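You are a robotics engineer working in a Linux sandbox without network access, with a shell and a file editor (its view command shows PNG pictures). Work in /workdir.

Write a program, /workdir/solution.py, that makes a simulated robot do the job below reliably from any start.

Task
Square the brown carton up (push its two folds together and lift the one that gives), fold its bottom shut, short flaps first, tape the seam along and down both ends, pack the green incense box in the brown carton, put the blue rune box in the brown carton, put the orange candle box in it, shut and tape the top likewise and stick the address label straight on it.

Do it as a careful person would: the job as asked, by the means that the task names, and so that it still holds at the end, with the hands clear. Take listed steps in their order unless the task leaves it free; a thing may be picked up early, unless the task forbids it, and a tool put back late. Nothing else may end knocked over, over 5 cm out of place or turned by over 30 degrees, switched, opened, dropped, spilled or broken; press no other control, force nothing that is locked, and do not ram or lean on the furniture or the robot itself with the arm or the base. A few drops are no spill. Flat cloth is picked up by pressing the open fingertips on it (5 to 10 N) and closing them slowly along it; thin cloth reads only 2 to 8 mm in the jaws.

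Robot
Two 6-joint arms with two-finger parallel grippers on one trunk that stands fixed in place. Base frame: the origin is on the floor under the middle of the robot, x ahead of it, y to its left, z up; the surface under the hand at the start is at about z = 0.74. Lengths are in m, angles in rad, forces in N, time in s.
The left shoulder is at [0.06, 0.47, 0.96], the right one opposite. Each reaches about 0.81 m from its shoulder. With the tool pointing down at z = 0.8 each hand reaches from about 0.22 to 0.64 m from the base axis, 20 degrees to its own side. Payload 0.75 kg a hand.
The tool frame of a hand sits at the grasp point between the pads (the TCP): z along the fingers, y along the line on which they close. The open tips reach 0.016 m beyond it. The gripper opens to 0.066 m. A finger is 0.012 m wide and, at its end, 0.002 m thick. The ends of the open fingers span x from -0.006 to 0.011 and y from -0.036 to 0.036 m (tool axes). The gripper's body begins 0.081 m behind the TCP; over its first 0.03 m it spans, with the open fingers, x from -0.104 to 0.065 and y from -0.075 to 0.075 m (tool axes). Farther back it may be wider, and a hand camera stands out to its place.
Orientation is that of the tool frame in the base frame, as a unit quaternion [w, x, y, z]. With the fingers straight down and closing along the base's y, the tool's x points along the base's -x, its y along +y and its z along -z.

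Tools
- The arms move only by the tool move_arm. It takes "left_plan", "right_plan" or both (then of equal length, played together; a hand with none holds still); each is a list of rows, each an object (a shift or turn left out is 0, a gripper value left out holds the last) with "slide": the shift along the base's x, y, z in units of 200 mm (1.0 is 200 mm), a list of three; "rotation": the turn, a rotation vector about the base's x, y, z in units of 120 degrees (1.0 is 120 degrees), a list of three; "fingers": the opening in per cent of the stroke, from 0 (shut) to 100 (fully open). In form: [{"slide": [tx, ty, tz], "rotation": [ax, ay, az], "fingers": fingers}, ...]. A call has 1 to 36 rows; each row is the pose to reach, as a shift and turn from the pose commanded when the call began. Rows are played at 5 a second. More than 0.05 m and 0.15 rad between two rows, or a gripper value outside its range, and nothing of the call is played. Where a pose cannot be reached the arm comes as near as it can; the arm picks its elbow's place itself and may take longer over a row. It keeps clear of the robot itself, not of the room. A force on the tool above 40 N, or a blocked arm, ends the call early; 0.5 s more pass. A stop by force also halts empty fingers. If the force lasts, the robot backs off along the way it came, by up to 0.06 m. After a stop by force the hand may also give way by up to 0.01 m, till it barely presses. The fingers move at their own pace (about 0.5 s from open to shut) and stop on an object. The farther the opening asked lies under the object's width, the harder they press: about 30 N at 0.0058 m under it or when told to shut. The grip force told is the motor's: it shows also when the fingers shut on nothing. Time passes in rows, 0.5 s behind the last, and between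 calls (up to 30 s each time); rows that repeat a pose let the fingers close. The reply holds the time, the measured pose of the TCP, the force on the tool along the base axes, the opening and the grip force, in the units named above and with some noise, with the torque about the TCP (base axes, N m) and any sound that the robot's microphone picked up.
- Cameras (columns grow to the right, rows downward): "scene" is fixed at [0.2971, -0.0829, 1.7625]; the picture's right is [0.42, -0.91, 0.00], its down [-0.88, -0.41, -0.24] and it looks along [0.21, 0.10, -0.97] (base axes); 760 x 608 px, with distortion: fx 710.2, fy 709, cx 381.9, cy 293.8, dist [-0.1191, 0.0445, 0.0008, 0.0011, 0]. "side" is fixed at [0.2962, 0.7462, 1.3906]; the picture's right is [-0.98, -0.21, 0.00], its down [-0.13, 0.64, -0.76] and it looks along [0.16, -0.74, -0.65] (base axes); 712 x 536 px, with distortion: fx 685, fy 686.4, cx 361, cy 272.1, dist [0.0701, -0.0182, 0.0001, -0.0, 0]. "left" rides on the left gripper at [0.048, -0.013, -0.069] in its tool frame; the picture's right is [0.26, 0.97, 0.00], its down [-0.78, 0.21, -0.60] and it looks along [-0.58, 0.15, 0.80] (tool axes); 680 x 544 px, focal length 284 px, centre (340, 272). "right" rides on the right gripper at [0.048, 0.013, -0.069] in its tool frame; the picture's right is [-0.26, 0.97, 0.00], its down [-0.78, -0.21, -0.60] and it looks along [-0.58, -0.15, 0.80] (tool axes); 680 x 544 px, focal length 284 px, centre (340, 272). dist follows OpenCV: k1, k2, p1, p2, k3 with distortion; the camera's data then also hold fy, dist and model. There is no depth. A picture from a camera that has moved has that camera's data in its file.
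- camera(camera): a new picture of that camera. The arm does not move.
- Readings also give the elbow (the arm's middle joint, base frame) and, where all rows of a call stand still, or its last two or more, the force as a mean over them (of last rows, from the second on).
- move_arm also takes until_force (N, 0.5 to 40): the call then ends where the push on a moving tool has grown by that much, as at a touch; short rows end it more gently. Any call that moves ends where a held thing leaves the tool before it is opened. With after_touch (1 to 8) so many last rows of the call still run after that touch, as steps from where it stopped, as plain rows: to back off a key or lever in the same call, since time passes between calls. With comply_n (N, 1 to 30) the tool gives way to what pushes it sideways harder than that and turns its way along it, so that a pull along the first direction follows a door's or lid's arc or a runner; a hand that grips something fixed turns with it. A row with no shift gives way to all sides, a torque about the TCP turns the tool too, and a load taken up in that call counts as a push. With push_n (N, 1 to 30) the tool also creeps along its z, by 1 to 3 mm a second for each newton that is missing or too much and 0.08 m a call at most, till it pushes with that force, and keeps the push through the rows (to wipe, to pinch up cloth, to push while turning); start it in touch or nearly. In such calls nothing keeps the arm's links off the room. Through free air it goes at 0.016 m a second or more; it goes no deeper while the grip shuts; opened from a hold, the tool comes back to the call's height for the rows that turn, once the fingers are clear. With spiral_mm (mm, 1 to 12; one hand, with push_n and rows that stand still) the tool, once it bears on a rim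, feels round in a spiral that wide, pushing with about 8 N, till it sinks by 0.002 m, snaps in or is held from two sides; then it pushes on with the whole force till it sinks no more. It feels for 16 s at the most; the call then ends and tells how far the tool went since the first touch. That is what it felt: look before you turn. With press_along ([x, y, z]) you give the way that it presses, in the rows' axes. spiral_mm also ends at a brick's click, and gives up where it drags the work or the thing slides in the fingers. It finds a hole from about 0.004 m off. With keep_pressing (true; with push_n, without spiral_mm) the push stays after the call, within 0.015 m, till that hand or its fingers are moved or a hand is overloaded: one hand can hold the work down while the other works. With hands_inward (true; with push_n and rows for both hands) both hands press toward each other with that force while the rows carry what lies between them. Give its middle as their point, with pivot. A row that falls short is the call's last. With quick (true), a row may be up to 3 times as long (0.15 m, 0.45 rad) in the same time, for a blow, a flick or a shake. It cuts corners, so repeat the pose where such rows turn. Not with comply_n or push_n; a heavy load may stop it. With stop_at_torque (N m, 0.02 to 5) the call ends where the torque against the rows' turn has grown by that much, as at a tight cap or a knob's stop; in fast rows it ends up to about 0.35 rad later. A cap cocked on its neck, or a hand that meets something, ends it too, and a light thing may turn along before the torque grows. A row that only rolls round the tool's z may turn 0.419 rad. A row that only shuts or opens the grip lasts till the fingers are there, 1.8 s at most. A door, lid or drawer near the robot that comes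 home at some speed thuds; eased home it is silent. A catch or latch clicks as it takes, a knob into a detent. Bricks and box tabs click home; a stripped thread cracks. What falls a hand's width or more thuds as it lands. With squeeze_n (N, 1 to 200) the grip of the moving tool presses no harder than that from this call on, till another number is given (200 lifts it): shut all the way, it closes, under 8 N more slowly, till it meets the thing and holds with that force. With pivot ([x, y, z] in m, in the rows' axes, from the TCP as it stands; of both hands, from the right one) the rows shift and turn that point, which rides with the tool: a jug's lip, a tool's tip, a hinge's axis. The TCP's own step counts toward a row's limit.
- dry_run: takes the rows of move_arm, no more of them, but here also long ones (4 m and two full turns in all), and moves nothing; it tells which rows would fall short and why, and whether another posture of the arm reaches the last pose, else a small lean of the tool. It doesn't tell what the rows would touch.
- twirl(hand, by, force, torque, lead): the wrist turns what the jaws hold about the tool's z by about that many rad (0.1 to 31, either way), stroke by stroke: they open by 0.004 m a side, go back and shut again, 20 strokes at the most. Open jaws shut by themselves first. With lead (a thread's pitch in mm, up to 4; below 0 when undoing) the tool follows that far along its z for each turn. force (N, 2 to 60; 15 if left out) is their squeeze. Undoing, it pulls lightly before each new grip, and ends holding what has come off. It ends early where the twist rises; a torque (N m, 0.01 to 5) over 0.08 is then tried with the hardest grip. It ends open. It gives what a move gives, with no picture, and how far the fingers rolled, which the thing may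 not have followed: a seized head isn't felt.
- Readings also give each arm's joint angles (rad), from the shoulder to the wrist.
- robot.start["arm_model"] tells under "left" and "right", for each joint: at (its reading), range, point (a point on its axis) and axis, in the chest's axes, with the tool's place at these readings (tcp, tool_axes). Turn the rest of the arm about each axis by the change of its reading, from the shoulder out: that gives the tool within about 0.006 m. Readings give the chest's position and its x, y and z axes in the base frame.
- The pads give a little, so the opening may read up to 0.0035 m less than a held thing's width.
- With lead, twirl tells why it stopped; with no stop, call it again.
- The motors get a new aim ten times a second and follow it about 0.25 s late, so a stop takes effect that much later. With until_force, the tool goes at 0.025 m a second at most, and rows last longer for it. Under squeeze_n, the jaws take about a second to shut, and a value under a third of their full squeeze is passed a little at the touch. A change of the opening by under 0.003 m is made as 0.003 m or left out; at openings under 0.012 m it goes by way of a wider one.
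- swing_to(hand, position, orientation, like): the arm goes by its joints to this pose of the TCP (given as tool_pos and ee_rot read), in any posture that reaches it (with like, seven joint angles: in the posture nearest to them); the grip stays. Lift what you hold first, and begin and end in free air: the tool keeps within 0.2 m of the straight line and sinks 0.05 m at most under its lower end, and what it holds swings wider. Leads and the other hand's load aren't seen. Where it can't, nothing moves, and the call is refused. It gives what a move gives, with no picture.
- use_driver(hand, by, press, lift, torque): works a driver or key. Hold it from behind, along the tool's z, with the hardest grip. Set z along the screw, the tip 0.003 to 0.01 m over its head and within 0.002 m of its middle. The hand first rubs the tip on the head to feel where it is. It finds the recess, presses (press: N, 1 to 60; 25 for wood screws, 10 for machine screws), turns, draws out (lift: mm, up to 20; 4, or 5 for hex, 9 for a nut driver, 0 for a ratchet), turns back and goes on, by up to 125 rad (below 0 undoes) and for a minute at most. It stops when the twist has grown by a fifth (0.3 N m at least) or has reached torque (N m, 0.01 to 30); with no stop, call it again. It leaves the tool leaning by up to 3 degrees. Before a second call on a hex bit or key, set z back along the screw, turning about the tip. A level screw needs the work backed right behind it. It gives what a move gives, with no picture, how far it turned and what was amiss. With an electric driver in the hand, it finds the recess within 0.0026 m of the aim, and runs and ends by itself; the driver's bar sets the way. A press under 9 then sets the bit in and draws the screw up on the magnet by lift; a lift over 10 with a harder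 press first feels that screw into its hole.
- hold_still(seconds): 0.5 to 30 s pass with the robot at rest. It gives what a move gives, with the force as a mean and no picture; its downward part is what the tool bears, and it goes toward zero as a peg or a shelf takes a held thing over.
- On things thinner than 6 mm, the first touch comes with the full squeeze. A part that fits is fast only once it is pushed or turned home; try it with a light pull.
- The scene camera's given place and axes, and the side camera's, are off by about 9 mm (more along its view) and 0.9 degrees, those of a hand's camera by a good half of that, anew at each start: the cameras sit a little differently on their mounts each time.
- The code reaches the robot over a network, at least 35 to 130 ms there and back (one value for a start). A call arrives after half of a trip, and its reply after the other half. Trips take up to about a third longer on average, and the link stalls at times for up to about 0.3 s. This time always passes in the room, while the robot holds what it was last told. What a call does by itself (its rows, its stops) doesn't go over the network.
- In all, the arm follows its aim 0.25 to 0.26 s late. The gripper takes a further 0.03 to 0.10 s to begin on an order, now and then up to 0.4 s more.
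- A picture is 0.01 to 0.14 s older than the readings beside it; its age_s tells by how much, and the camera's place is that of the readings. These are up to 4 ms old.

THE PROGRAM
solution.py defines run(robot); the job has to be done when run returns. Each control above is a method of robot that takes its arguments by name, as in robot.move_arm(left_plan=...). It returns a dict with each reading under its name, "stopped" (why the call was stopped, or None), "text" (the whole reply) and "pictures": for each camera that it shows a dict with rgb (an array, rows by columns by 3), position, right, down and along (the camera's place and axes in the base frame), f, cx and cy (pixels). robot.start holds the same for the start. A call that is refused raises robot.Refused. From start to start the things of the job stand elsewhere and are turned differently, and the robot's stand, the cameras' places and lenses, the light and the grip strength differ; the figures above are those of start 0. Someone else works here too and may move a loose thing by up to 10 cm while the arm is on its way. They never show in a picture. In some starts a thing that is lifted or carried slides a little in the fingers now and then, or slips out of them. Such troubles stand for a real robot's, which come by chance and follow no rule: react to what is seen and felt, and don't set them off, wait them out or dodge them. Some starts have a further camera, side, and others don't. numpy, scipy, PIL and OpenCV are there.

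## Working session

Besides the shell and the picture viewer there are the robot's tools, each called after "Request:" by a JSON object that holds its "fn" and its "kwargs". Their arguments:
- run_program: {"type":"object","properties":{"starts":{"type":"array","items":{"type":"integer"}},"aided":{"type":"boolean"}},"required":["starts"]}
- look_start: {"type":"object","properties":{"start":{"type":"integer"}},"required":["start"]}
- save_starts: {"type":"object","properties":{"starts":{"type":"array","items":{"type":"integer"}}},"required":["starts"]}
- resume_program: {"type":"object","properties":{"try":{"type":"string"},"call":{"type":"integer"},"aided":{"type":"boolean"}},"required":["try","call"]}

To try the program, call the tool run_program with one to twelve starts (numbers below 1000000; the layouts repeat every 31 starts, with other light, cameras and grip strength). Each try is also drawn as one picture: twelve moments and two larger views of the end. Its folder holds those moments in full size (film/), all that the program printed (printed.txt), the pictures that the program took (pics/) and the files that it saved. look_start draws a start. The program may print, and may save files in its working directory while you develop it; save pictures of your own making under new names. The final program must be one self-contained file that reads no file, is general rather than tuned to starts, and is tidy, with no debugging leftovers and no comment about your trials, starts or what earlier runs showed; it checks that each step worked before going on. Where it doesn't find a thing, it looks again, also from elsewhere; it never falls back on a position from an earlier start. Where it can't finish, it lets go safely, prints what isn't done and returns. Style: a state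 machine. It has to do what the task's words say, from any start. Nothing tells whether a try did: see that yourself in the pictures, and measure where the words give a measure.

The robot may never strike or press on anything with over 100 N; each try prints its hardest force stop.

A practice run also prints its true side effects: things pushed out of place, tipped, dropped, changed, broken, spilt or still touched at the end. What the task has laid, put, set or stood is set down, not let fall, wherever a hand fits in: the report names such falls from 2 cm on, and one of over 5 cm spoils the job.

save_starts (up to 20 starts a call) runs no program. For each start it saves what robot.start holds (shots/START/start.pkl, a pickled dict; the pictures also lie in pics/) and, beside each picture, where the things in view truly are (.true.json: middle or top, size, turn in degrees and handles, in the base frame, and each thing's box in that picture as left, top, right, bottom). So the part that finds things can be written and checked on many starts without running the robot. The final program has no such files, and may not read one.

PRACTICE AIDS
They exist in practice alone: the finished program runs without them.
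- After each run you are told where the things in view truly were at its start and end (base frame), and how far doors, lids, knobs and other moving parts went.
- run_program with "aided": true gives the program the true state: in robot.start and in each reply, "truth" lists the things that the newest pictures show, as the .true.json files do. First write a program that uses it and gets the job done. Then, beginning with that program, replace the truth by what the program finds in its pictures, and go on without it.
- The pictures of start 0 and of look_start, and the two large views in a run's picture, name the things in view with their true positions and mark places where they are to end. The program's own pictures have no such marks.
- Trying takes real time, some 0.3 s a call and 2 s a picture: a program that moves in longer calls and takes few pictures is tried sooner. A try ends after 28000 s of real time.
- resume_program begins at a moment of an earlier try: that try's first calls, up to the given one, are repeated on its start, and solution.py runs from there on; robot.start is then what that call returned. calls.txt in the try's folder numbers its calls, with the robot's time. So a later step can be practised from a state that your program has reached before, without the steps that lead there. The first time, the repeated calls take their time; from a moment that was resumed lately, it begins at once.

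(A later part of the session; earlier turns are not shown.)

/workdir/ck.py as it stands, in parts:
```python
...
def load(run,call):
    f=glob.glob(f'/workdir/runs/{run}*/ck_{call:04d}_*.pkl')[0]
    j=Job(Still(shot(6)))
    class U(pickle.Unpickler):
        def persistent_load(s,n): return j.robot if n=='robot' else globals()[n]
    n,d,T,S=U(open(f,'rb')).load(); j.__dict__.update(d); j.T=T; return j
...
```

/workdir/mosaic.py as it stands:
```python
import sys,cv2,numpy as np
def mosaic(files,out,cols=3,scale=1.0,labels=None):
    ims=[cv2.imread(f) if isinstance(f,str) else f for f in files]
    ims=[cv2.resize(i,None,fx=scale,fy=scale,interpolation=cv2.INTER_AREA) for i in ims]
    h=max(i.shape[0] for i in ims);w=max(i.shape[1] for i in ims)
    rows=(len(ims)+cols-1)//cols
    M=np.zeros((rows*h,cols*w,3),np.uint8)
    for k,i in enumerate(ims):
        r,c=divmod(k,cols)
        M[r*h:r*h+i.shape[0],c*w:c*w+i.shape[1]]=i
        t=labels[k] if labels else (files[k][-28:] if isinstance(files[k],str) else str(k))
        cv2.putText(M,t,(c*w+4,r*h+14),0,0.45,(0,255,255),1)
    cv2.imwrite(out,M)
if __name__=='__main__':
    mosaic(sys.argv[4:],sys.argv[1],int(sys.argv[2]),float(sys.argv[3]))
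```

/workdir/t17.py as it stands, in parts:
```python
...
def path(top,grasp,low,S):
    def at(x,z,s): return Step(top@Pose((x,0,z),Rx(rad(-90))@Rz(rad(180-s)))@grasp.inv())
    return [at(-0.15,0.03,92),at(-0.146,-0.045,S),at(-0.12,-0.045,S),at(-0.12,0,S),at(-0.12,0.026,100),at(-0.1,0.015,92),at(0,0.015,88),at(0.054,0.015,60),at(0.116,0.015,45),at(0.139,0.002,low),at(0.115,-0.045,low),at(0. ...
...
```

```bash
cd /workdir && ls p && wc -l p/* && cat p/i_*
```

```text
a_math.py
b_things.py
c_sight.py
d_motion.py
e_plan.py
f_cell.py
g_carton.py
h_tape.py
i_pack.py
j_job.py
z_dbg.py
   247 p/a_math.py
   249 p/b_things.py
   321 p/c_sight.py
   266 p/d_motion.py
   145 p/e_plan.py
   335 p/f_cell.py
   456 p/g_carton.py
   365 p/h_tape.py
   281 p/i_pack.py
   220 p/j_job.py
   116 p/z_dbg.py
  3001 total


# ------------------------------------------------------------------ packing and labelling

FLOOR = -HEIGHT + 0.0045        # of the carton's inside, from its top
BERTHS = {"green incense box": (0, 0.048), "blue rune box": (-0.042, -0.02), "orange candle box": (0.048, -0.02)}
PINCH = 0.013 - LABEL_LENGTH / 2                        # where along the label it is taken
HANGING = (0.005, 0.005, 0.005, 0.03, 0.1, 0.12)        # spreads of its pose in the fingers


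def box_grip(box, tilt, lean, roll, along):
    """The tool in a box's frame, across its width and high enough for the open fingers to have come in tilted."""
    lowest = 0.005 + (box.half[1] + 0.01) * math.sin(rad(abs(tilt))) + 0.0065 * math.sin(rad(lean))
    return touch(Pose(), vec(along, 0, max(box.half[2] - 0.017, lowest - box.half[2])), aim(0, lean, roll)).pose


def label_grip(frame, grip, x, z, out=0.0):
    """The fingertips, one over the other, with the label's end at a place in a frame, or so far out from there.

    By the grip's pitch they bend that end up; with a swivel they come from one side and take it by the corner.
    """
    pitch, swivel, roll = grip
    corner = vec(np.interp(abs(swivel), (25, 90), (0, -0.005)), np.interp(swivel, (-45, 45), (0.025, -0.025)), 0)
    return touch(frame, vec(x, 0, z) + corner - Rz(rad(swivel)) @ X * out, Ry(rad(pitch)) @ aim(swivel, 90, roll))


def peeling(frame, bank, *grip):
    """The steps that take the label from its place. Where the reach is short, the hand is raised by a bank angle."""
    places = (PINCH, 0.02, 0.036), (PINCH, 0, 0.026), (PINCH, 0), (-0.046, 0.03), (-0.05, 0.06), (-0.06, 0.1)
    steps = [label_grip(frame, grip, *place) for place in (*places, (-0.08, 0.15))]
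    tilt = rv(frame.R @ X * -math.copysign(rad(bank), grip[1]))
    return [touch(Pose(), step.pose @ TIP, tilt @ step.pose.R) for step in steps]


def sticking(frame, *grip):
    """The steps that lay the hanging label on a frame, far end first, and let go of it."""
    arc = [(LABEL_LENGTH / 2 - math.sqrt(0.01 - z * z), z) for z in (0.05, 0.03, 0.014)]
    places = [(-0.02, 0.11), (-0.02, 0.068)] + arc + [(PINCH, 0.017, 0.033), (PINCH, 0.06, 0.07)]
    return [label_grip(frame, grip, *place) for place in places]


def askew(swivel, seen):
    """How far the hanging label is turned in the fingers. Held by its corner it swings round a little as it sags.

    Its bend makes it look a few degrees off, so what is seen counts only by half, unless it shows a slip.
    """
    usual = rad(0.07 * swivel) * (abs(swivel) > 25)
    return usual if seen is None else seen - np.clip((seen - usual) / 2, -rad(3), rad(3))


def dabbing(frame, x, heading, lean):
    return [touch(frame, vec(x, 0, z), aim(heading, lean), REAR_CORNER, -Z * force)
            for z, force in ((0.03, 0), (0, 0), (0, 6), (0, 6), (0, 0), (0.012, 0))]


class PackWork(TapeWork):
    """Putting the boxes into the carton and the label onto it."""

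    def __init__(self, robot):
        super().__init__(robot)
        self.label_hold = None          # the grip with which the label was taken
        self.label_laid = False         # on the carton, but not yet inspected

    def stowing(self, arm, box, grasp):
        """The best way to set a box, held so, down at its berth in the carton; None if there is none."""
        (x, y), top = BERTHS[box.name], self.carton.top

        def make(tilt, pitch, turn, shift, sideways):
            R = Rx(rad(tilt)) @ Ry(rad(pitch)) @ Rz(rad(turn))
            down = Step(top @ Pose((x + shift, y + sideways, FLOOR + np.abs(R[2]) @ box.half + 0.002), R) @ grasp.inv())
            above = down.moved(Z * 0.075 - top.R @ Y * y * 0.3)
            return [above.moved(Z * 0.06), above, down.moved(Z * 0.02), down]

        solids, opening = self.obstacles(box), 2 * box.half[1] + 0.008
        options = around((0, 8, 16, 24, -8, -16), (0, 7, -7), (0, 180), (0, 0.01, -0.01), (0, -0.006 * np.sign(y)))
        return best_way(arm, make, options, lambda q: clearance(arm.cover(q, opening), solids),
                        strays(0, (0.002, 0.008, 0, 2, 4)), least=-0.002, enough=0.007)

    def picking(self, arm, box, opening):
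        """The best way to take a box so that it can then be put into the carton. A tilted hand tips it as it closes."""
        shares = (0, -0.35, -0.72, 0.72) if box.half[0] > 0.05 else (0, -0.35)
        grips = around((10, 20, 0, 30, 40), (0, 180), box.half[0] * np.array(shares))
        stowings = {grip: self.stowing(arm, box, box_grip(box, 0, *grip).inv()) for grip in grips}

        def make(turn, tilt, *grip):
            tool = box_grip(box, tilt, *grip)
            step = touch(box.pose @ Pose(R=Rz(rad(turn))), tool @ TIP, Rx(rad(tilt)) @ tool.R)
            return [step.backed(0.04), step, step.moved(Z * 0.03).backed(0.02), step.moved(Z * 0.05).backed(0.06)]

        def cost(_, tilt, *grip):
            return 0.2 - stowings[grip].merit + 0.001 * grip[0] + abs(grip[2]) + 0.006 * abs(tilt)

        turns = (0, 180) if box.half[0] > box.half[1] else (0, 90, 180, 270)
        tilts = (0, 9, -9, 16, -16) + ((22, -22) if box.half[2] > 0.02 else ())
        options = [(*way, *grip) for way in around(turns, tilts) for grip in grips if stowings[grip]]
        return self.plan(arm, make, options, cost, enough=0.008, opening=opening, moving=[box], touching=self.trays)

    def draw_near(self, arm, box):
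        """Stroke a box towards the shoulder with a fingertip, if there is a way. It follows by a part of the stroke."""
        outwards = deg(math.atan2(*(box.centre - arm.shoulder)[1::-1]))

        def shift(turn, distance):
            return Rz(rad(outwards + turn)) @ -X * distance

        def make(turn, distance, lean):
            way, lid = shift(turn, distance), Pose(box.centre + Z * box.half[2])
            stroke = (0, 0.035, 0), (0, 0, 0), (0, 0, 1), (1, 0, 1), (1, 0, 0), (1, 0.035, 0)
            return [touch(lid, way * share + Z * up, aim(outwards, lean), REAR_CORNER, (unit(way) * 2 - Z * 6) * push)
                    for share, up, push in stroke]

        def free(*way):
            places = [box.pose.moved(shift(*way) * share) for share in (0.35, 0.7, 1)]
            return self.room_for(box.parts[0], places, box, *self.trays) > 0.006

        options = [(*way, lean) for way in around(range(-75, 76, 15), (0.07, 0.05, 0.035)) if free(*way)
                   for lean in (45, 55, 35, 25)]
        way = best_way(arm, make, options, self.room(arm, touching=[box]), strays((0, 0.07, 45), (0.002, 3, 0.002)))
        if way:
            self.follow({arm: self.come_to(box, {arm: way}, 0)[arm][1:]}, 0.008)
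            box.put(box.ground.moved(shift(*way.option[:2]) * 0.3))
        return way

    def pick(self, box):
        """Take a box. One that is awkward to take is only drawn nearer this time."""
        self.spot(box)
        arm, opening = self.arm_for(box), min(STROKE, 2 * box.half[1] + 0.02)
        if merit(self.picking, arm, box, opening) < 0.1 and self.draw_near(arm, box):
            return
        way = self.picking(arm, box, opening)
        steps = self.come_to(box, {arm: way}, opening)[arm]
        self.follow({arm: [steps[1].backed(0.025)]}, 0.012)
        self.settle(arm)
        self.follow({arm: steps[1:2]}, 0.007)
        self.confirm(box, arm)
        self.take(arm, box, box_grip(box, *way.option[1:]).inv(), 2 * box.half[1] - 0.008)
        self.follow({arm: steps[2:]}, 0.012)

    def stow(self, arm):
        box, carton = arm.thing, self.carton
        way = self.stowing(arm, box, arm.grasp)
        if way is None:
            raise NoWay(f"there is no way into the carton for the {box.name}")
        steps = self.come_to(carton, {arm: way}, None)[arm]
        self.follow({arm: steps[1:2]}, 0.015)
        self.settle(arm)
        self.follow({arm: steps[2:]}, 0.008)
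        placed = arm.aim @ arm.grasp
        self.release(arm, 2 * box.half[1] + 0.008)
        box.put(flat_pose(*placed.p[:2], placed.yaw))
        self.count_in(box)
        self.follow({arm: steps[2::-1]}, 0.015)
        views = self.watch(**{name: (carton.flap(name), 6) for name in carton.FLAPS})
        del carton.contents[box]
        if self.track(box, views) < SURE * 0.7:
            self.retrieve(box)
        else:
            self.count_in(box)

    def count_in(self, box):
        pose = self.carton.top.inv() @ box.pose
        self.carton.contents[box] = flat_pose(*pose.p[:2], pose.yaw, FLOOR + box.half[2])

    def retrieve(self, box):
        """Find a box that has left the fingers, on whichever face. Seen nowhere, it lies where it was let go of."""
        self.rest()
        view, left_at, finds = self.picture(self.scene), (box.faces[0], box.ground), []
        for size in box.faces:
            box.lay(size)
            finds.append((self.search(box, [view], (0.5, 0), 0.7), size, box.ground))
        share, *found = max(finds, key=lambda find: find[0])
        size, ground = found if share > SURE else left_at
        box.lay(size)
        box.put(ground)
        if (np.abs(self.carton.top.inv() @ box.centre)[:2] < (HALF_LENGTH, HALF_WIDTH)).all():
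            self.count_in(box)
        elif share > SURE:
            self.seat(box)
            self.things.append(box)

    def put_down(self, arm):
        """Return a box or the label to where it was taken from."""
        steps = [Step(arm.origin.moved(Z * 0.05)), Step(arm.origin)]
        self.travel(arm, self.plan(arm, lambda: steps, [()], least=-1).postures[0])
        self.follow({arm: steps}, 0.008)
        self.release(arm, min(STROKE, arm.width + 0.02))
        self.withdraw(arm)

    # -------------------------------------------------------------- the label

    def label_frame(self, turn, side):
        """A place for the label on the carton: along the seam, on one of the flaps."""
        return self.carton.top @ flat_pose(0, 0.024 * side, rad(turn), BOARD)

    def laying(self, *grip):
        """The best ways to lay the label on the carton with this grip, and to press it on with the other hand."""
        left, solids, touchable = self.left, self.surroundings(self.carton), [self.table] + self.carton.solids()
        lay = best_way(left, lambda *place: sticking(self.label_frame(*place), *grip), around((180, 0), (1, -1)),
                       lambda postures: clearance(left.cover(postures, 0.012), solids, touchable),
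                       least=0, enough=0.006)
        if lay is None:
            raise NoWay("the carton is out of the label's reach")
        press = self.plan(self.right, partial(dabbing, self.label_frame(*lay.option), 0.04),
                          around(range(0, 360, 30), (45, 35, 55)), strays((180, 45), (0.0004, 0.003)),
                          touching=[self.carton], other=swept(left.cover(lay.postures[-7:], 0.012)))
        return {"lay": lay, "press": press}

    def peelings(self):
        """For each grip that can take the label from the feeder, the best way; the best of these first."""
        room, ways = self.room(self.left, 0.026, [self.feeder], [self.carton]), []
        for grip in around((30, 22), (0, 25, -25, 50, -50, 70, -70, 90, -90, 100, -100), (90, -90)):
            ways.append(best_way(self.left, lambda *option: peeling(self.feeder.pose, *option),
                                 [(bank, *grip) for bank in (0, 10, 20) if abs(grip[1]) > 60 or not bank], room,
                                 strays((0, 30, 0, 0), (0.008, 0.005, 0.0015, 0)), enough=0.006))
        return sorted(filter(None, ways), key=lambda way: -way.merit)

    def labelling(self, peelings):
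        """The first of these ways to take the label with which it can then be laid on the carton."""
        room = self.room(self.left, 0.026, [self.feeder])
        for peel in peelings:
            if room(peel.postures).min() > 0.002 and merit(self.laying, *peel.option[1:]) > 0.3:
                return {"peel": peel, **self.laying(*peel.option[1:])}
        raise NoWay("the label cannot be brought to the carton")

    def labelling_place(self):
        def place(ahead, aside, turn):
            return flat_pose(self.station().p[0] + ahead, aside, rad(turn))

        plan = partial(self.labelling, self.peelings())
        options = around((0, 0.04), (0, -0.04, -0.08), (90, 120, 60, 150, 165, 45))
        return None if merit(plan) > 0 else self.place_for(plan, options, place, strays((0, 0, 120), (2, 1, 0.002)))

    def label_on_feeder(self, views):
        return agreement(self.feeder, views, self.things, [0]) > SURE

    def peel(self):
        left, feeder = self.left, self.feeder
        if not self.label_on_feeder(self.spot(feeder)):
            raise Trouble("there is no label on the feeder")
        way = self.labelling(self.peelings())["peel"]
        steps = self.come_to(feeder, {left: way}, 0.026)[left]
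        self.follow({left: steps[1:2]}, 0.01)
        self.settle(left)
        self.follow({left: steps[2:3]}, 0.006)
        self.label_hold = grip = way.option[1:]
        hanging = Pose(X * PINCH, Ry(rad(grip[0] + 13))) @ Pose(-X * PINCH)
        self.take(left, self.label, label_grip(Pose(), grip, PINCH, 0).pose.inv() @ hanging, -1)
        self.follow({left: steps[3:]}, 0.006)

    def stick(self):
        left, right, label = self.left, self.right, self.label
        lay, press = self.laying(*self.label_hold).values()
        self.approach({left: lay}, None)
        self.confirm(self.carton)
        views, held = [self.picture(self.scene)], left.pose @ left.grasp
        label.put(held)
        seen = self.track(label, views, HANGING, (8, 5, 3, 2)) > SURE
        if not seen and self.label_on_feeder(views):
            self.release(left, 0.02)
            raise Trouble("the label has stayed on the feeder")
        frame = self.label_frame(*lay.option)
        turn = askew(self.label_hold[1], wrap(label.pose.yaw - held.yaw) if seen else None)
        steps = sticking(frame @ Pose(R=Rz(-turn)), *self.label_hold)
        self.follow({left: steps[:-2]}, 0.005)
        left.carry(None)
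        label.put(frame)
        self.label_laid = True
        self.approach({right: press}, 0)
        self.follow({right: dabbing(frame, 0.04, *press.option)[1:4]}, 0.008)
        self.grip([left], 0.012)
        self.follow({left: steps[-2:]}, 0.006)
        self.rest(left)
        dabs = [step for x in (0.01, -0.02, -0.048) for step in dabbing(frame, x, *press.option)[1:]]
        self.follow({right: dabbing(frame, 0.04, *press.option)[4:] + dabs}, 0.008)
        self.withdraw(right)

    def label_is_on(self):
        """Look whether the label lies on the carton's top, and straight."""
        label, views = self.label, self.look_round()
        self.locate(views)
        return (self.track(label, views, ROUGHLY, (20, 12, 6, 3, 2)) > SURE
                and abs(wrap(label.pose.yaw - self.carton.ground.yaw, math.pi)) < rad(8))
```

```bash
cd /workdir && cat p/j_job.py; head -5 runs/147_start372/calls.txt | cut -c1-300; grep -n -i "stop" runs/147_start372/calls.txt | cut -c1-200 | head
```

```text
# ------------------------------------------------------------------ the job

class State(Enum):
    SURVEY = "find the things"
    LINE_UP = "line the flat carton up"
    SQUARE = "square the carton"
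    STAND = "stand the carton up"
    TRUE_UP = "shear the carton till it is true"
    TURN = "turn the carton"
    BEND = "bend the short flaps"
    SHORT_FLAPS = "fold the short flaps"
    LONG_FLAPS = "fold the long flaps"
    CREASE = "press the long flaps in"
    TAKE_GUN = "take the tape gun"
    TAPE = "tape the seam"
    PUT_GUN = "put the tape gun back"
    INSPECT_TAPE = "inspect the tape"
    TIP_OVER = "tip the carton over"
    SPREAD = "spread the top flaps"
    PICK = "pick a box up"
    STOW = "put a box into the carton"
    PEEL = "take the label"
    STICK = "stick the label on"
    INSPECT_LABEL = "inspect the label"
    RECOVER = "let go and look again"
    DONE = "done"


class Job(PackWork):
    """The state machine. Each state acts and looks at the outcome; what is seen decides on the next state."""

    PATIENCE = 15       # visits to any one state

    def __init__(self, robot):
        super().__init__(robot)
        self.surveyed = self.tape_laid = self.labelled = False
        self.goal = None                # the place that the carton is to be taken to
        self.guises = []                # the carton before and after the step that went wrong
        self.dropped = []               # boxes that have slipped from the fingers
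        self.strips = []                # whether each of those on the seam in work has sounded right
        self.tries = 0                  # that are left with the present grip on the tape gun
        self.visits = Counter()

    # -------------------------------------------------------------- transitions

    @property
    def holder(self):
        return next((arm for arm in self.arms if arm.thing), None)

    @property
    def unpacked(self):
        return [box for box in self.boxes if box not in self.carton.contents]

    def unspread(self):
        """Two opposite flaps that are still in the way of packing, if any."""
        pairs = (("far", "near"), ("left", "right"))
        return next((names for names in pairs if max(map(self.carton.flap, names)) > -25), None)

    def off_station(self):
        """The station if the carton stands too far from it; else None."""
        shift, turn = self.footing.gap(self.station())
        return None if shift < 0.03 and turn < rad(9) else self.station()

    def by_way_of(self, place, state):
        """That state, unless the carton has to be taken to a place first."""
        self.goal = place
        return state if place is None else State.LINE_UP if self.carton.lying else State.TURN

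    def due(self):
        """The state that comes next, by what is known of the things."""
        carton, held = self.carton, self.holder and self.holder.thing
        if not self.surveyed:
            return State.SURVEY
        folded = min(carton.flap("near"), carton.flap("far"))
        if self.tape_laid:
            return State.INSPECT_TAPE
        if held is self.gun:
            return State.TAPE if self.tries and not carton.taped and folded >= CREASED else State.PUT_GUN
        if held:
            return State.STICK if held is self.label else State.STOW
        if self.gun_home:
            return State.TAKE_GUN
        if carton.lying and carton.skew < 65:
            return self.by_way_of(self.berth() if carton.skew < 20 else None, State.SQUARE)
        if carton.lying:
            return State.STAND
        if carton.skew < 87 - 4 * self.visits[State.TRUE_UP] and carton.flap("left") < BENT:
            return State.TRUE_UP
        if carton.bottom_shut and self.unpacked:
            return self.by_way_of(self.off_station(), State.SPREAD if self.unspread() else State.PICK)
        if not carton.taped:
            tucked = min(carton.flap("left"), carton.flap("right"))
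            if tucked < max(45, 58 - 4 * self.visits[State.SHORT_FLAPS]):
                loose = tucked < BENT and not carton.bottom_shut
                return self.by_way_of(self.off_station(), State.BEND if loose else State.SHORT_FLAPS)
            if folded < CREASED:
                return self.by_way_of(self.off_station(), State.LONG_FLAPS if folded < BENT else State.CREASE)
            return self.by_way_of(self.taping_place(), State.TAKE_GUN)
        if not carton.bottom_shut:
            return self.by_way_of(self.tipping_place(), State.TIP_OVER)
        if self.label_laid:
            return State.INSPECT_LABEL
        return State.DONE if self.labelled else self.by_way_of(self.labelling_place(), State.PEEL)

    # -------------------------------------------------------------- actions

    def do(self, state):
        actions = {
            State.SURVEY: self.begin,
            State.LINE_UP: lambda: self.line_up(self.goal),
            State.SQUARE: self.square,
            State.STAND: self.stand,
            State.TRUE_UP: self.stand,
            State.TURN: lambda: self.turn(self.goal),
            State.BEND: self.bend_short_flaps,
            State.SHORT_FLAPS: self.fold_short_flaps,
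            State.LONG_FLAPS: self.fold_long_flaps,
            State.CREASE: self.crease_long_flaps,
            State.TAKE_GUN: self.arm_with_gun,
            State.TAPE: self.seal,
            State.PUT_GUN: self.put_gun_back,
            State.INSPECT_TAPE: self.inspect_tape,
            State.TIP_OVER: self.tip_over,
            State.SPREAD: lambda: self.spread(self.unspread()),
            State.PICK: lambda: self.pick(self.unpacked[0]),
            State.STOW: lambda: self.stow(self.holder),
            State.PEEL: self.peel,
            State.STICK: self.stick,
            State.INSPECT_LABEL: self.inspect_label,
            State.RECOVER: self.recover,
        }
        actions[state]()

    def begin(self):
        for arm in self.arms:
            self.resume(arm)
        self.rest()
        self.survey()
        self.surveyed = True

    def arm_with_gun(self):
        self.tries = 3
        self.take_gun()

    def seal(self):
        """Lay a strip; every other one with less push on the carton, lest the flaps that it stands on give way.

        With the seam out of reach, the gun is to go back for a fresh start.
        """
        self.tries -= 1
        try:
            self.strips.append(self.tape(13 if len(self.strips) % 2 else 22))
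        except NoWay:
            self.tries = 0
            raise
        self.tape_laid = True

    def inspect_tape(self):
        """One sound strip will do. Flawed ones mend each other, so less is asked the more there are."""
        bare, down_the_end = self.look_at_tape()
        count, self.tape_laid = len(self.strips), False
        if bare <= np.clip(count - 3, 0, 2) and (down_the_end or count > 4) and (self.strips[-1] or count > 2):
            self.carton.taped, self.strips = True, []

    def inspect_label(self):
        self.labelled, self.label_laid = self.label_is_on(), False

    def recover(self):
        """Let go of what is not being carried, draw back, and look what has become of things."""
        for arm in self.arms:
            if arm.thing and arm.thing is not self.label and arm.width < 0.005:
                self.dropped += [arm.thing] * (arm.thing in self.boxes)
                arm.carry(None)
            if not arm.thing and (arm.width > 0.001 or self.label_laid):
                self.grip([arm], min(STROKE, arm.width + 0.02))
            self.withdraw(arm)
            self.resume(arm)
        if self.surveyed:
            self.reread(self.guises)
        while self.dropped:
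            self.retrieve(self.dropped[0])
            self.dropped.pop(0)

    def wind_up(self):
        """Put back what is still held, take the hands clear and say what is not done."""
        carton = self.carton
        for action in (self.put_gun_back if self.right.thing is self.gun else
                       lambda: self.holder and self.put_down(self.holder), self.rest):
            try:
                action()
            except FAULTS as trouble:
                print(f"Trouble as I wound up: {trouble}")
        done = {"square the carton": carton.skew > 65, "shut and tape its bottom": carton.bottom_shut or carton.taped,
                **{f"pack the {box.name}": box in carton.contents for box in self.boxes},
                "shut and tape its top": carton.bottom_shut and carton.taped, "stick the label on": self.labelled,
                "put the tape gun back": not self.gun_home}
        undone = [step for step, is_done in done.items() if not is_done]
        print("Not done: " + "; ".join(undone) if undone else "The job is done.")

    def run(self):
        state = self.due()
        while state is not State.DONE and self.visits[state] < self.PATIENCE:
            self.visits[state] += 1
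            before = self.carton.guise
            try:
                self.do(state)
                before = self.carton.guise
                state = self.due()
            except FAULTS as trouble:
                print(f"Trouble as I tried to {state.value}: {trouble}")
                if state is not State.RECOVER:
                    self.guises = [self.carton.guise, before]
                state = State.RECOVER
        self.wind_up()


def run(robot):
    Job(robot).run()
1 1.1 s swing_to
2 1.9 s swing_to
3 5.4 s move_arm
4 9.2 s move_arm
5 9.3 s camera
```

View /workdir/runs/147_start372/film.png

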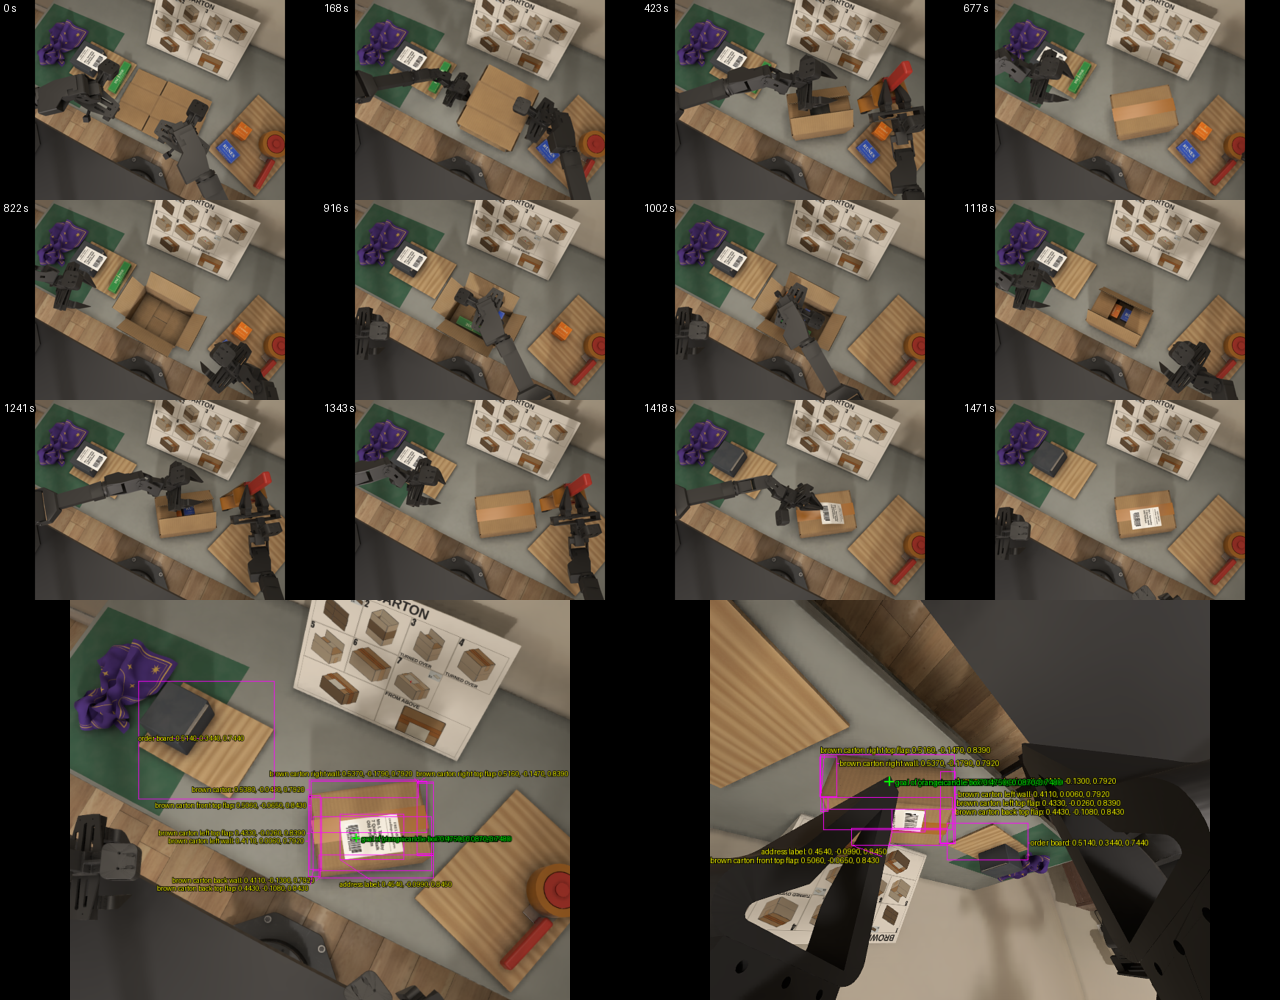

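```bash
cd /workdir && awk '$2>815 && $2<1015' runs/147_start372/calls.txt | tr '\n' ';' | cut -c1-3500; echo; ls runs/147_start372/pics | grep png | awk -F_ '$1>470 && $1<610' | tr '\n' ' '
```

```text
432 815.8 s move_arm;433 818.0 s move_arm;434 818.1 s camera;435 819.8 s move_arm;436 819.9 s camera;437 820.1 s camera;438 821.6 s camera;439 824.4 s move_arm;440 824.5 s camera;441 850.2 s move_arm;442 851.0 s move_arm;443 851.1 s camera;444 852.4 s move_arm;445 853.2 s move_arm;446 854.6 s move_arm;447 854.7 s camera;448 856.2 s move_arm;449 858.8 s move_arm;450 864.2 s move_arm;451 865.0 s move_arm;452 865.8 s move_arm;453 866.0 s camera;454 866.1 s camera;455 866.3 s camera;456 868.1 s move_arm;457 870.9 s move_arm;458 871.9 s move_arm;459 874.6 s move_arm;460 877.5 s move_arm;461 877.6 s camera;462 878.5 s move_arm;463 878.6 s camera;464 878.8 s camera;465 880.4 s camera;466 882.9 s move_arm;467 885.6 s move_arm;468 885.8 s camera;469 887.8 s move_arm;470 887.9 s camera;471 898.8 s move_arm;472 899.6 s move_arm;473 900.5 s move_arm;474 900.6 s camera;475 901.8 s move_arm;476 902.7 s move_arm;477 903.5 s move_arm;478 904.3 s move_arm;479 905.7 s move_arm;480 905.8 s camera;481 907.2 s move_arm;482 909.9 s move_arm;483 912.9 s move_arm;484 913.8 s move_arm;485 914.6 s move_arm;486 915.4 s move_arm;487 915.5 s camera;488 915.7 s camera;489 915.9 s camera;490 917.6 s move_arm;491 918.5 s move_arm;492 919.3 s move_arm;493 920.1 s move_arm;494 922.8 s move_arm;495 923.8 s move_arm;496 926.4 s move_arm;497 928.9 s move_arm;498 929.0 s camera;499 931.7 s move_arm;500 931.8 s camera;501 932.0 s camera;502 933.6 s camera;503 936.3 s move_arm;504 936.4 s camera;505 940.9 s move_arm;506 941.8 s move_arm;507 941.9 s camera;508 943.1 s move_arm;509 943.9 s move_arm;510 944.8 s move_arm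;511 945.9 s move_arm;512 947.3 s move_arm;513 947.5 s camera;514 949.0 s move_arm;515 951.6 s move_arm;516 954.9 s move_arm;517 955.9 s move_arm;518 958.4 s move_arm;519 960.8 s move_arm;520 961.6 s swing_to;521 962.9 s move_arm;522 963.0 s camera;523 965.7 s move_arm;524 965.8 s camera;525 966.0 s camera;526 974.9 s move_arm;527 977.5 s move_arm;528 977.6 s camera;529 978.5 s camera;530 980.8 s move_arm;531 980.9 s camera;532 985.7 s move_arm;533 986.5 s move_arm;534 986.6 s camera;535 987.8 s move_arm;536 989.5 s move_arm;537 989.6 s camera;538 991.0 s move_arm;539 993.7 s move_arm;540 999.3 s move_arm;541 1000.1 s move_arm;542 1001.0 s move_arm;543 1001.8 s move_arm;544 1001.9 s camera;545 1002.1 s camera;546 1002.3 s camera;547 1004.1 s move_arm;548 1004.9 s move_arm;549 1005.7 s move_arm;550 1006.5 s move_arm;551 1009.1 s move_arm;552 1010.7 s move_arm;553 1013.4 s move_arm;

471_right.png 472_scene.png 473_scene.png 475_left.png 478_left.png 482_left.png 489_scene.png 490_left.png 491_right.png 497_left.png 499_right.png 500_scene.png 501_scene.png 504_scene.png 506_right.png 510_right.png 516_right.png 523_scene.png 524_left.png 525_right.png 534_left.png 536_right.png 537_scene.png 538_scene.png 540_right.png 543_right.png 549_right.png 558_left.png 560_right.png 561_scene.png 564_scene.png 565_scene.png 567_right.png 570_right.png 573_right.png 580_scene.png 581_left.png 582_right.png 591_left.png 593_right.png 594_scene.png 600_scene.png 601_left.png 602_right.png 606_left.png 608_right.png 609_scene.png 
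```

```bash
cd /workdir && P=runs/147_start372/pics; python3 mosaic.py v/m3.png 4 0.5 $P/538_scene.png $P/543_right.png $P/549_right.png $P/558_left.png $P/560_right.png $P/561_scene.png $P/564_scene.png $P/565_scene.png $P/573_right.png $P/580_scene.png $P/594_scene.png $P/600_scene.png
```

```text
(no output)
```

View /workdir/v/m3.png

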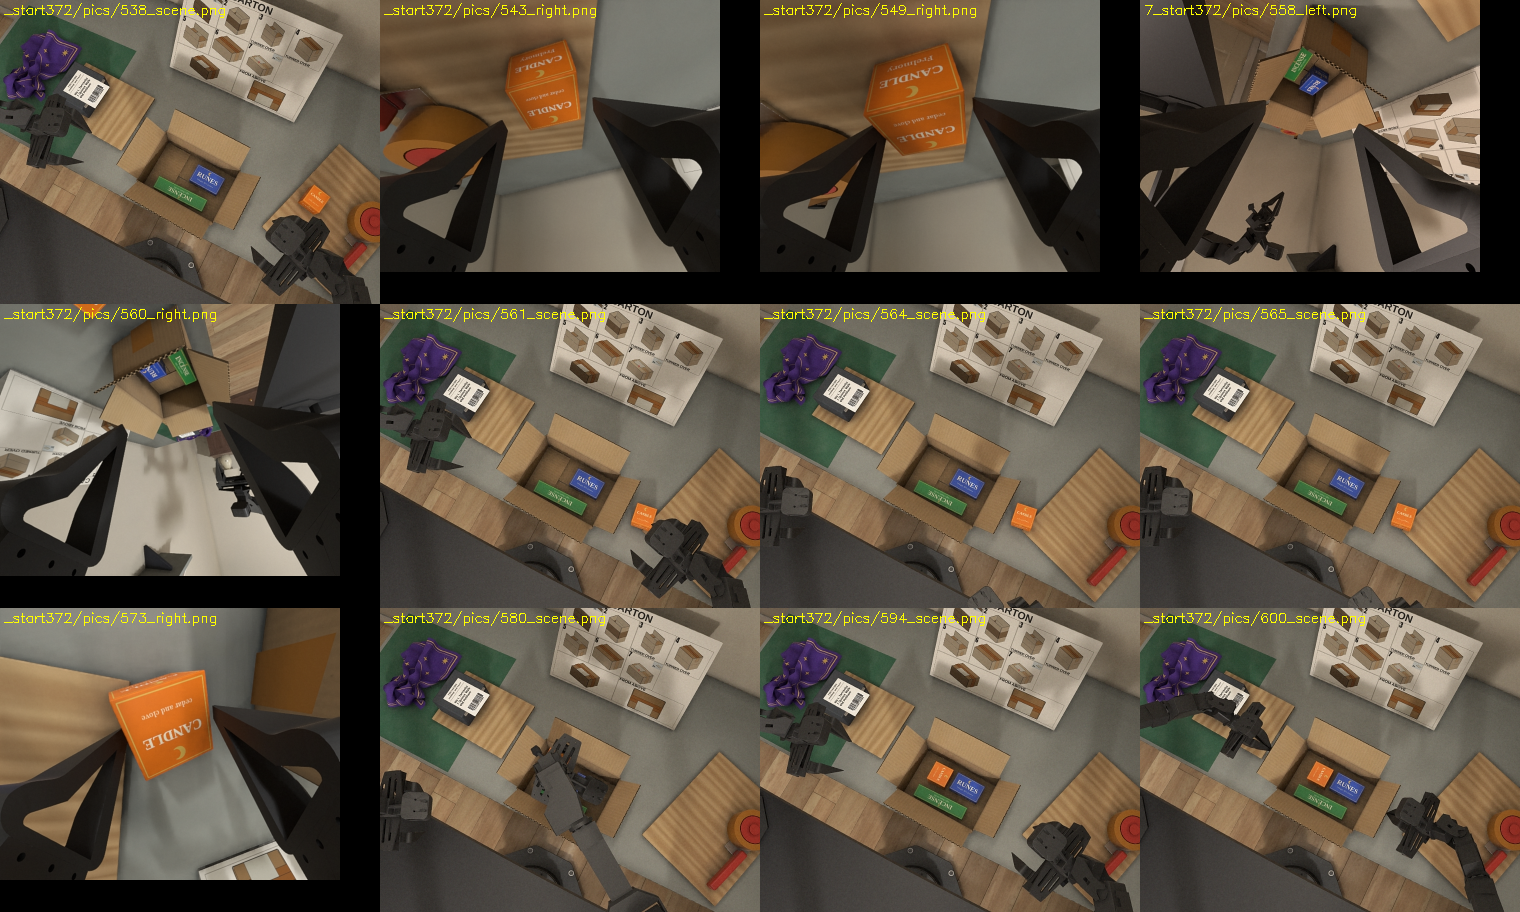

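```bash
cd /workdir && cat rp.py; cat t92.py; nproc; grep -n -i -E "open\(|pickle|imwrite|truth|debug|TODO|trial|start [0-9]|layout|earlier run" solution.py; grep -n "print(" solution.py; python3 -m pyflakes solution.py 2>&1 | head; awk 'length>120' solution.py | wc -l; sed -n 1,40p solution.py
```

```text
"""replay of a final build's try from its pictures alone"""
exec(open('/workdir/core.py').read())
S6=shot(6); _j=Job(Still(S6)); MOUNTS={a.hand:a.camera.mount for a in _j.arms}
class Replay(Job):
    def __init__(s,d):
        s.files=[f for f in sorted(glob.glob(d+'/pics/*.png'),key=lambda f:int(f.split('/')[-1].split('_')[0])) if '/000_' not in f]; s.k=0
        super().__init__(Still(S6))
        for c in (s.scene,s.left.camera,s.right.camera): c.grey=None
        for a in s.arms: s.view(a.camera,d+f'/pics/000_{a.hand}.png')
    def view(s,camera,f):
        p=pic(f); a=camera.arm
        if a:
            u,_,v=np.linalg.svd(np.column_stack([p['right'],p['down'],p['along']])); tool=Pose(p['position'],u@v)@MOUNTS[a.hand].inv()
            qs=[a.told.ik([tool],b)[0] for b in (1,-1)]; a.read=min(qs,key=lambda q:np.abs(q-a.goal).sum())
        v=View(camera,p,s.arms); v.file=f; return v
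    def picture(s,camera):
        f=s.files[s.k]; s.k+=1; assert f.endswith(camera.name+'.png'),(f,camera.name)
        return s.view(camera,f)
    def travel(s,a,q,*k,**kw): a.goal=q; a.read=q-a.offsets.value
    def at(s,n): s.k=[i for i,f in enumerate(s.files) if int(f.split('/')[-1].split('_')[0])==n][0]
exec(open('/workdir/rp.py').read())
j=Replay('runs/145_start348'); j.rest(); j.survey()
c=j.carton; c.stand(); c.put(flat_pose(0.458,-0.075,rad(124))); c.expect(skew=(90,0),**{n:(90,0) for n in c.FLAPS}); c.form.value=c.form.expected.copy()
j.things.remove(j.gun); j.right.read=REST.copy(); j.left.goal=vec(0.6,0,1.6,-2.6,-1,2.2)
j.look_round=lambda:[j.picture(j.left.camera),j.picture(j.scene)][::-1]
for n in (293,347,401,498,550):
    j.at(n); print(n,j.look_at_tape()); j.at(n); j.strips=[True]; c.taped=False; j.inspect_tape(); print(c.taped)
2
2859:                print(f"Trouble as I wound up: {trouble}")
2865:        print("Not done: " + "; ".join(undone) if undone else "The job is done.")
2877:                print(f"Trouble as I tried to {state.value}: {trouble}")
python3.13: No module named pyflakes
0
"""Erect a carton, tape it, pack three boxes, shut it and label it, with two soft arms."""

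import itertools
import math
import re
from collections import Counter
from enum import Enum
from functools import partial

import cv2
import numpy as np
from scipy.spatial.distance import cdist
from scipy.spatial.transform import Rotation

X, Y, Z = np.eye(3)
rad, deg = math.radians, math.degrees


class Trouble(Exception):
    """A step did not turn out as it should."""


class NoWay(Trouble):
    """No way was found to do a step; nothing has moved."""


FAULTS = (Trouble, ArithmeticError, LookupError, ValueError, cv2.error)       # a picture may also defeat the reckoning


# ------------------------------------------------------------------ geometry

def vec(*numbers):
    return np.array(numbers, float)


def norm(v):
    return float(np.linalg.norm(v))


def unit(v):
```

```bash
cd /workdir && python3 - <<'E'
import glob,re,os
for d in sorted(glob.glob('runs/*_start*'),key=lambda d:int(d.split('/')[1].split('_')[0])):
    b=int(d.split('/')[1].split('_')[0]); s=int(d.split('start')[1])
    if b>=110 and s%31==19:
        p=open(d+'/printed.txt').read() if os.path.exists(d+'/printed.txt') else ''
        print(d,len(glob.glob(d+'/pics/*.png')),p[-200:].replace('\n',' | '))
E
ls runs/147_start360/pics | grep png | awk -F_ '$1>715' | tr '\n' ' '; tail -48 runs/147_start360/calls.txt | tr '\n' ';'
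```

```text
runs/129_start329 222 The job is done. | 
runs/142_start1135 226 Trouble as I tried to tape the seam: the seam is out of the gun's reach | Trouble as I tried to pick a box up: the blue rune box is not where it was | The job is done. | 
runs/147_start360 209 The job is done. | 
720_left.png 722_right.png 723_scene.png 724_scene.png 726_left.png 732_left.png 744_scene.png 745_left.png 746_right.png 747_scene.png 761_left.png 763_right.png 764_scene.png 687 1208.8 s move_arm;688 1208.8 s camera;689 1211.4 s move_arm;690 1211.5 s camera;691 1211.6 s camera;692 1212.3 s camera;693 1216.0 s move_arm;694 1216.0 s camera;695 1224.0 s move_arm;696 1225.1 s move_arm;697 1225.8 s move_arm;698 1226.6 s move_arm;699 1227.4 s move_arm;700 1227.4 s camera;701 1228.8 s move_arm;702 1229.6 s move_arm;703 1230.3 s move_arm;704 1231.9 s move_arm;705 1233.0 s move_arm;706 1238.8 s move_arm;707 1246.7 s move_arm;708 1253.8 s move_arm;709 1254.6 s move_arm;710 1255.3 s move_arm;711 1256.1 s move_arm;712 1256.1 s camera;713 1256.2 s camera;714 1256.3 s camera;715 1256.7 s camera;716 1262.4 s move_arm;717 1264.5 s move_arm;718 1265.3 s move_arm;719 1266.0 s move_arm;720 1266.8 s move_arm;721 1268.9 s move_arm;722 1270.1 s move_arm;723 1273.9 s move_arm;724 1280.0 s move_arm;725 1287.8 s move_arm;726 1290.0 s move_arm;727 1292.3 s move_arm;728 1294.5 s move_arm;729 1294.5 s camera;730 1296.3 s move_arm;731 1296.4 s camera;732 1296.5 s camera;733 1299.4 s move_arm;734 1302.2 s move_arm;
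```

```bash
cd /workdir && python3 - <<'E'
import glob,cv2,json,numpy as np
from mosaic import mosaic
ims,labels=[],[]
for d in ['runs/129_start329','runs/142_start1135','runs/147_start360','runs/147_start362']:
    fs=sorted(glob.glob(d+'/pics/*_scene.png'),key=lambda f:int(f.split('/')[-1].split('_')[0]))
    for f in fs[-3:]:
        im=cv2.imread(f); j=json.load(open(f[:-4]+'.json')); p=np.array([0.45,-0.04,0.86])-j['position']; z=p@j['along']; c=(j['cx']+j['f']*(p@j['right'])/z,j['cy']+j['f']*(p@j['down'])/z)
        x,y=int(max(0,c[0]-130)),int(max(0,c[1]-130))
        ims.append(cv2.resize(im[y:y+260,x:x+260],(400,400),interpolation=cv2.INTER_CUBIC)); labels.append(d.split('start')[1]+' '+f.split('/')[-1])
mosaic(ims,'v/m3.png',3,0.8,labels)
E
```

```text
(no output)
```

View /workdir/v/m3.png

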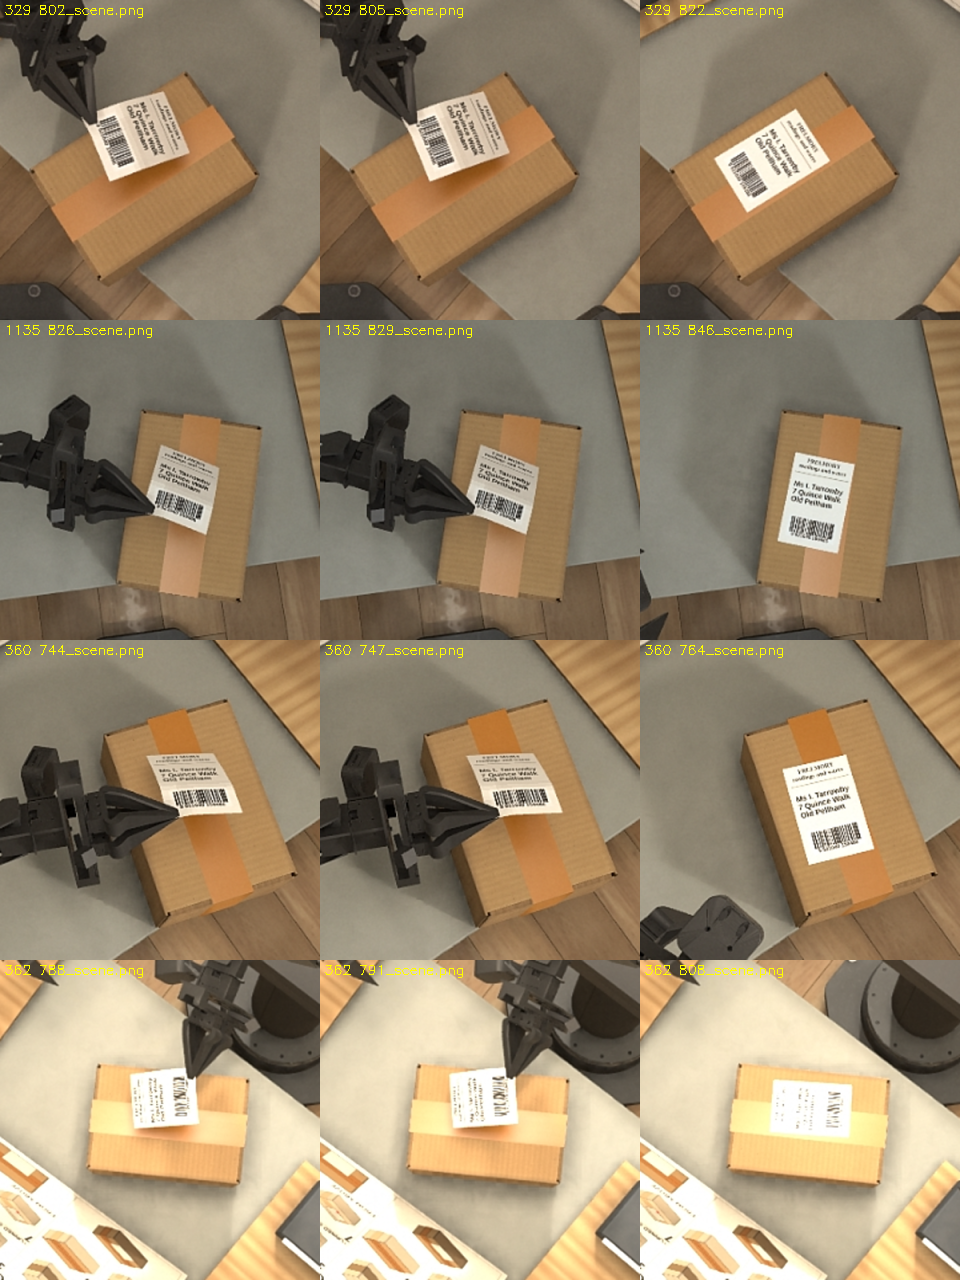

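```bash
cd /workdir && sed -n '/def look_at_tape/,$p' p/h_tape.py; for s in 357 361; do ls runs/147_start$s/pics | grep png | awk -F_ '$1>590' | tr '\n' ' '; echo; done
```

```text
    def look_at_tape(self):
        """At how many places the seam seems bare, and whether tape goes down the left end; also reads the long flaps.

        The seam's last bit on the right is passed over, as from the left hand it blurs with what lies behind it.
        """
        carton, views = self.carton, self.look_round()
        share = self.locate(views, **{name: (90, 0) for name in carton.FLAPS})
        seam = self.tape_shows(views, np.linspace((-0.085, 0, BOARD), (0.1, 0, BOARD), 16), 0.062)
        if share < SURE or (seam > TAPE_SHOWS).mean() < 0.3:
            if self.locate(views, near=(50, 25), far=(50, 25)) < SURE:
                raise Trouble("the carton is not as expected")
            return len(seam), False
        facing = [view for view in views if (carton.top.inv() @ view.pose.p)[0] > HALF_LENGTH + 0.08] or views
        tail = self.tape_shows(facing, np.linspace((HALF_LENGTH, 0, -0.008), (HALF_LENGTH, 0, -0.036), 5), 0.05)
        return (seam < TAPE_SHOWS).sum(), not (tail < TAPE_SHOWS).any()
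597_scene.png 598_left.png 599_right.png 624_left.png 627_right.png 628_scene.png 633_scene.png 634_left.png 635_right.png 638_left.png 640_right.png 641_scene.png 647_scene.png 648_left.png 649_right.png 653_left.png 655_right.png 656_scene.png 657_scene.png 661_right.png 665_right.png 682_left.png 683_scene.png 686_left.png 687_scene.png 694_scene.png 695_left.png 696_right.png 737_left.png 738_scene.png 753_right.png 754_scene.png 755_scene.png 760_left.png 763_left.png 777_scene.png 778_left.png 779_right.png 780_scene.png 796_left.png 798_right.png 799_scene.png 
592_left.png 594_right.png 595_scene.png 606_scene.png 607_left.png 608_right.png 634_left.png 637_right.png 638_scene.png 644_scene.png 645_left.png 646_right.png 649_left.png 651_right.png 652_scene.png 657_scene.png 658_left.png 659_right.png 663_left.png 665_right.png 666_scene.png 667_scene.png 671_right.png 676_right.png 696_left.png 697_scene.png 703_left.png 704_scene.png 712_scene.png 713_left.png 714_right.png 754_left.png 755_scene.png 774_right.png 775_scene.png 776_scene.png 781_left.png 784_left.png 793_scene.png 794_left.png 795_right.png 796_scene.png 810_left.png 812_right.png 813_scene.png 
```

```bash
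cd /workdir && A=runs/147_start357/pics; B=runs/147_start361/pics; python3 mosaic.py v/m3.png 4 0.5 $A/695_left.png $A/696_right.png $A/738_scene.png $A/753_right.png $A/754_scene.png $A/779_right.png $A/798_right.png $A/799_scene.png $B/606_scene.png $B/638_scene.png $B/755_scene.png $B/795_right.png
```

```text
(no output)
```

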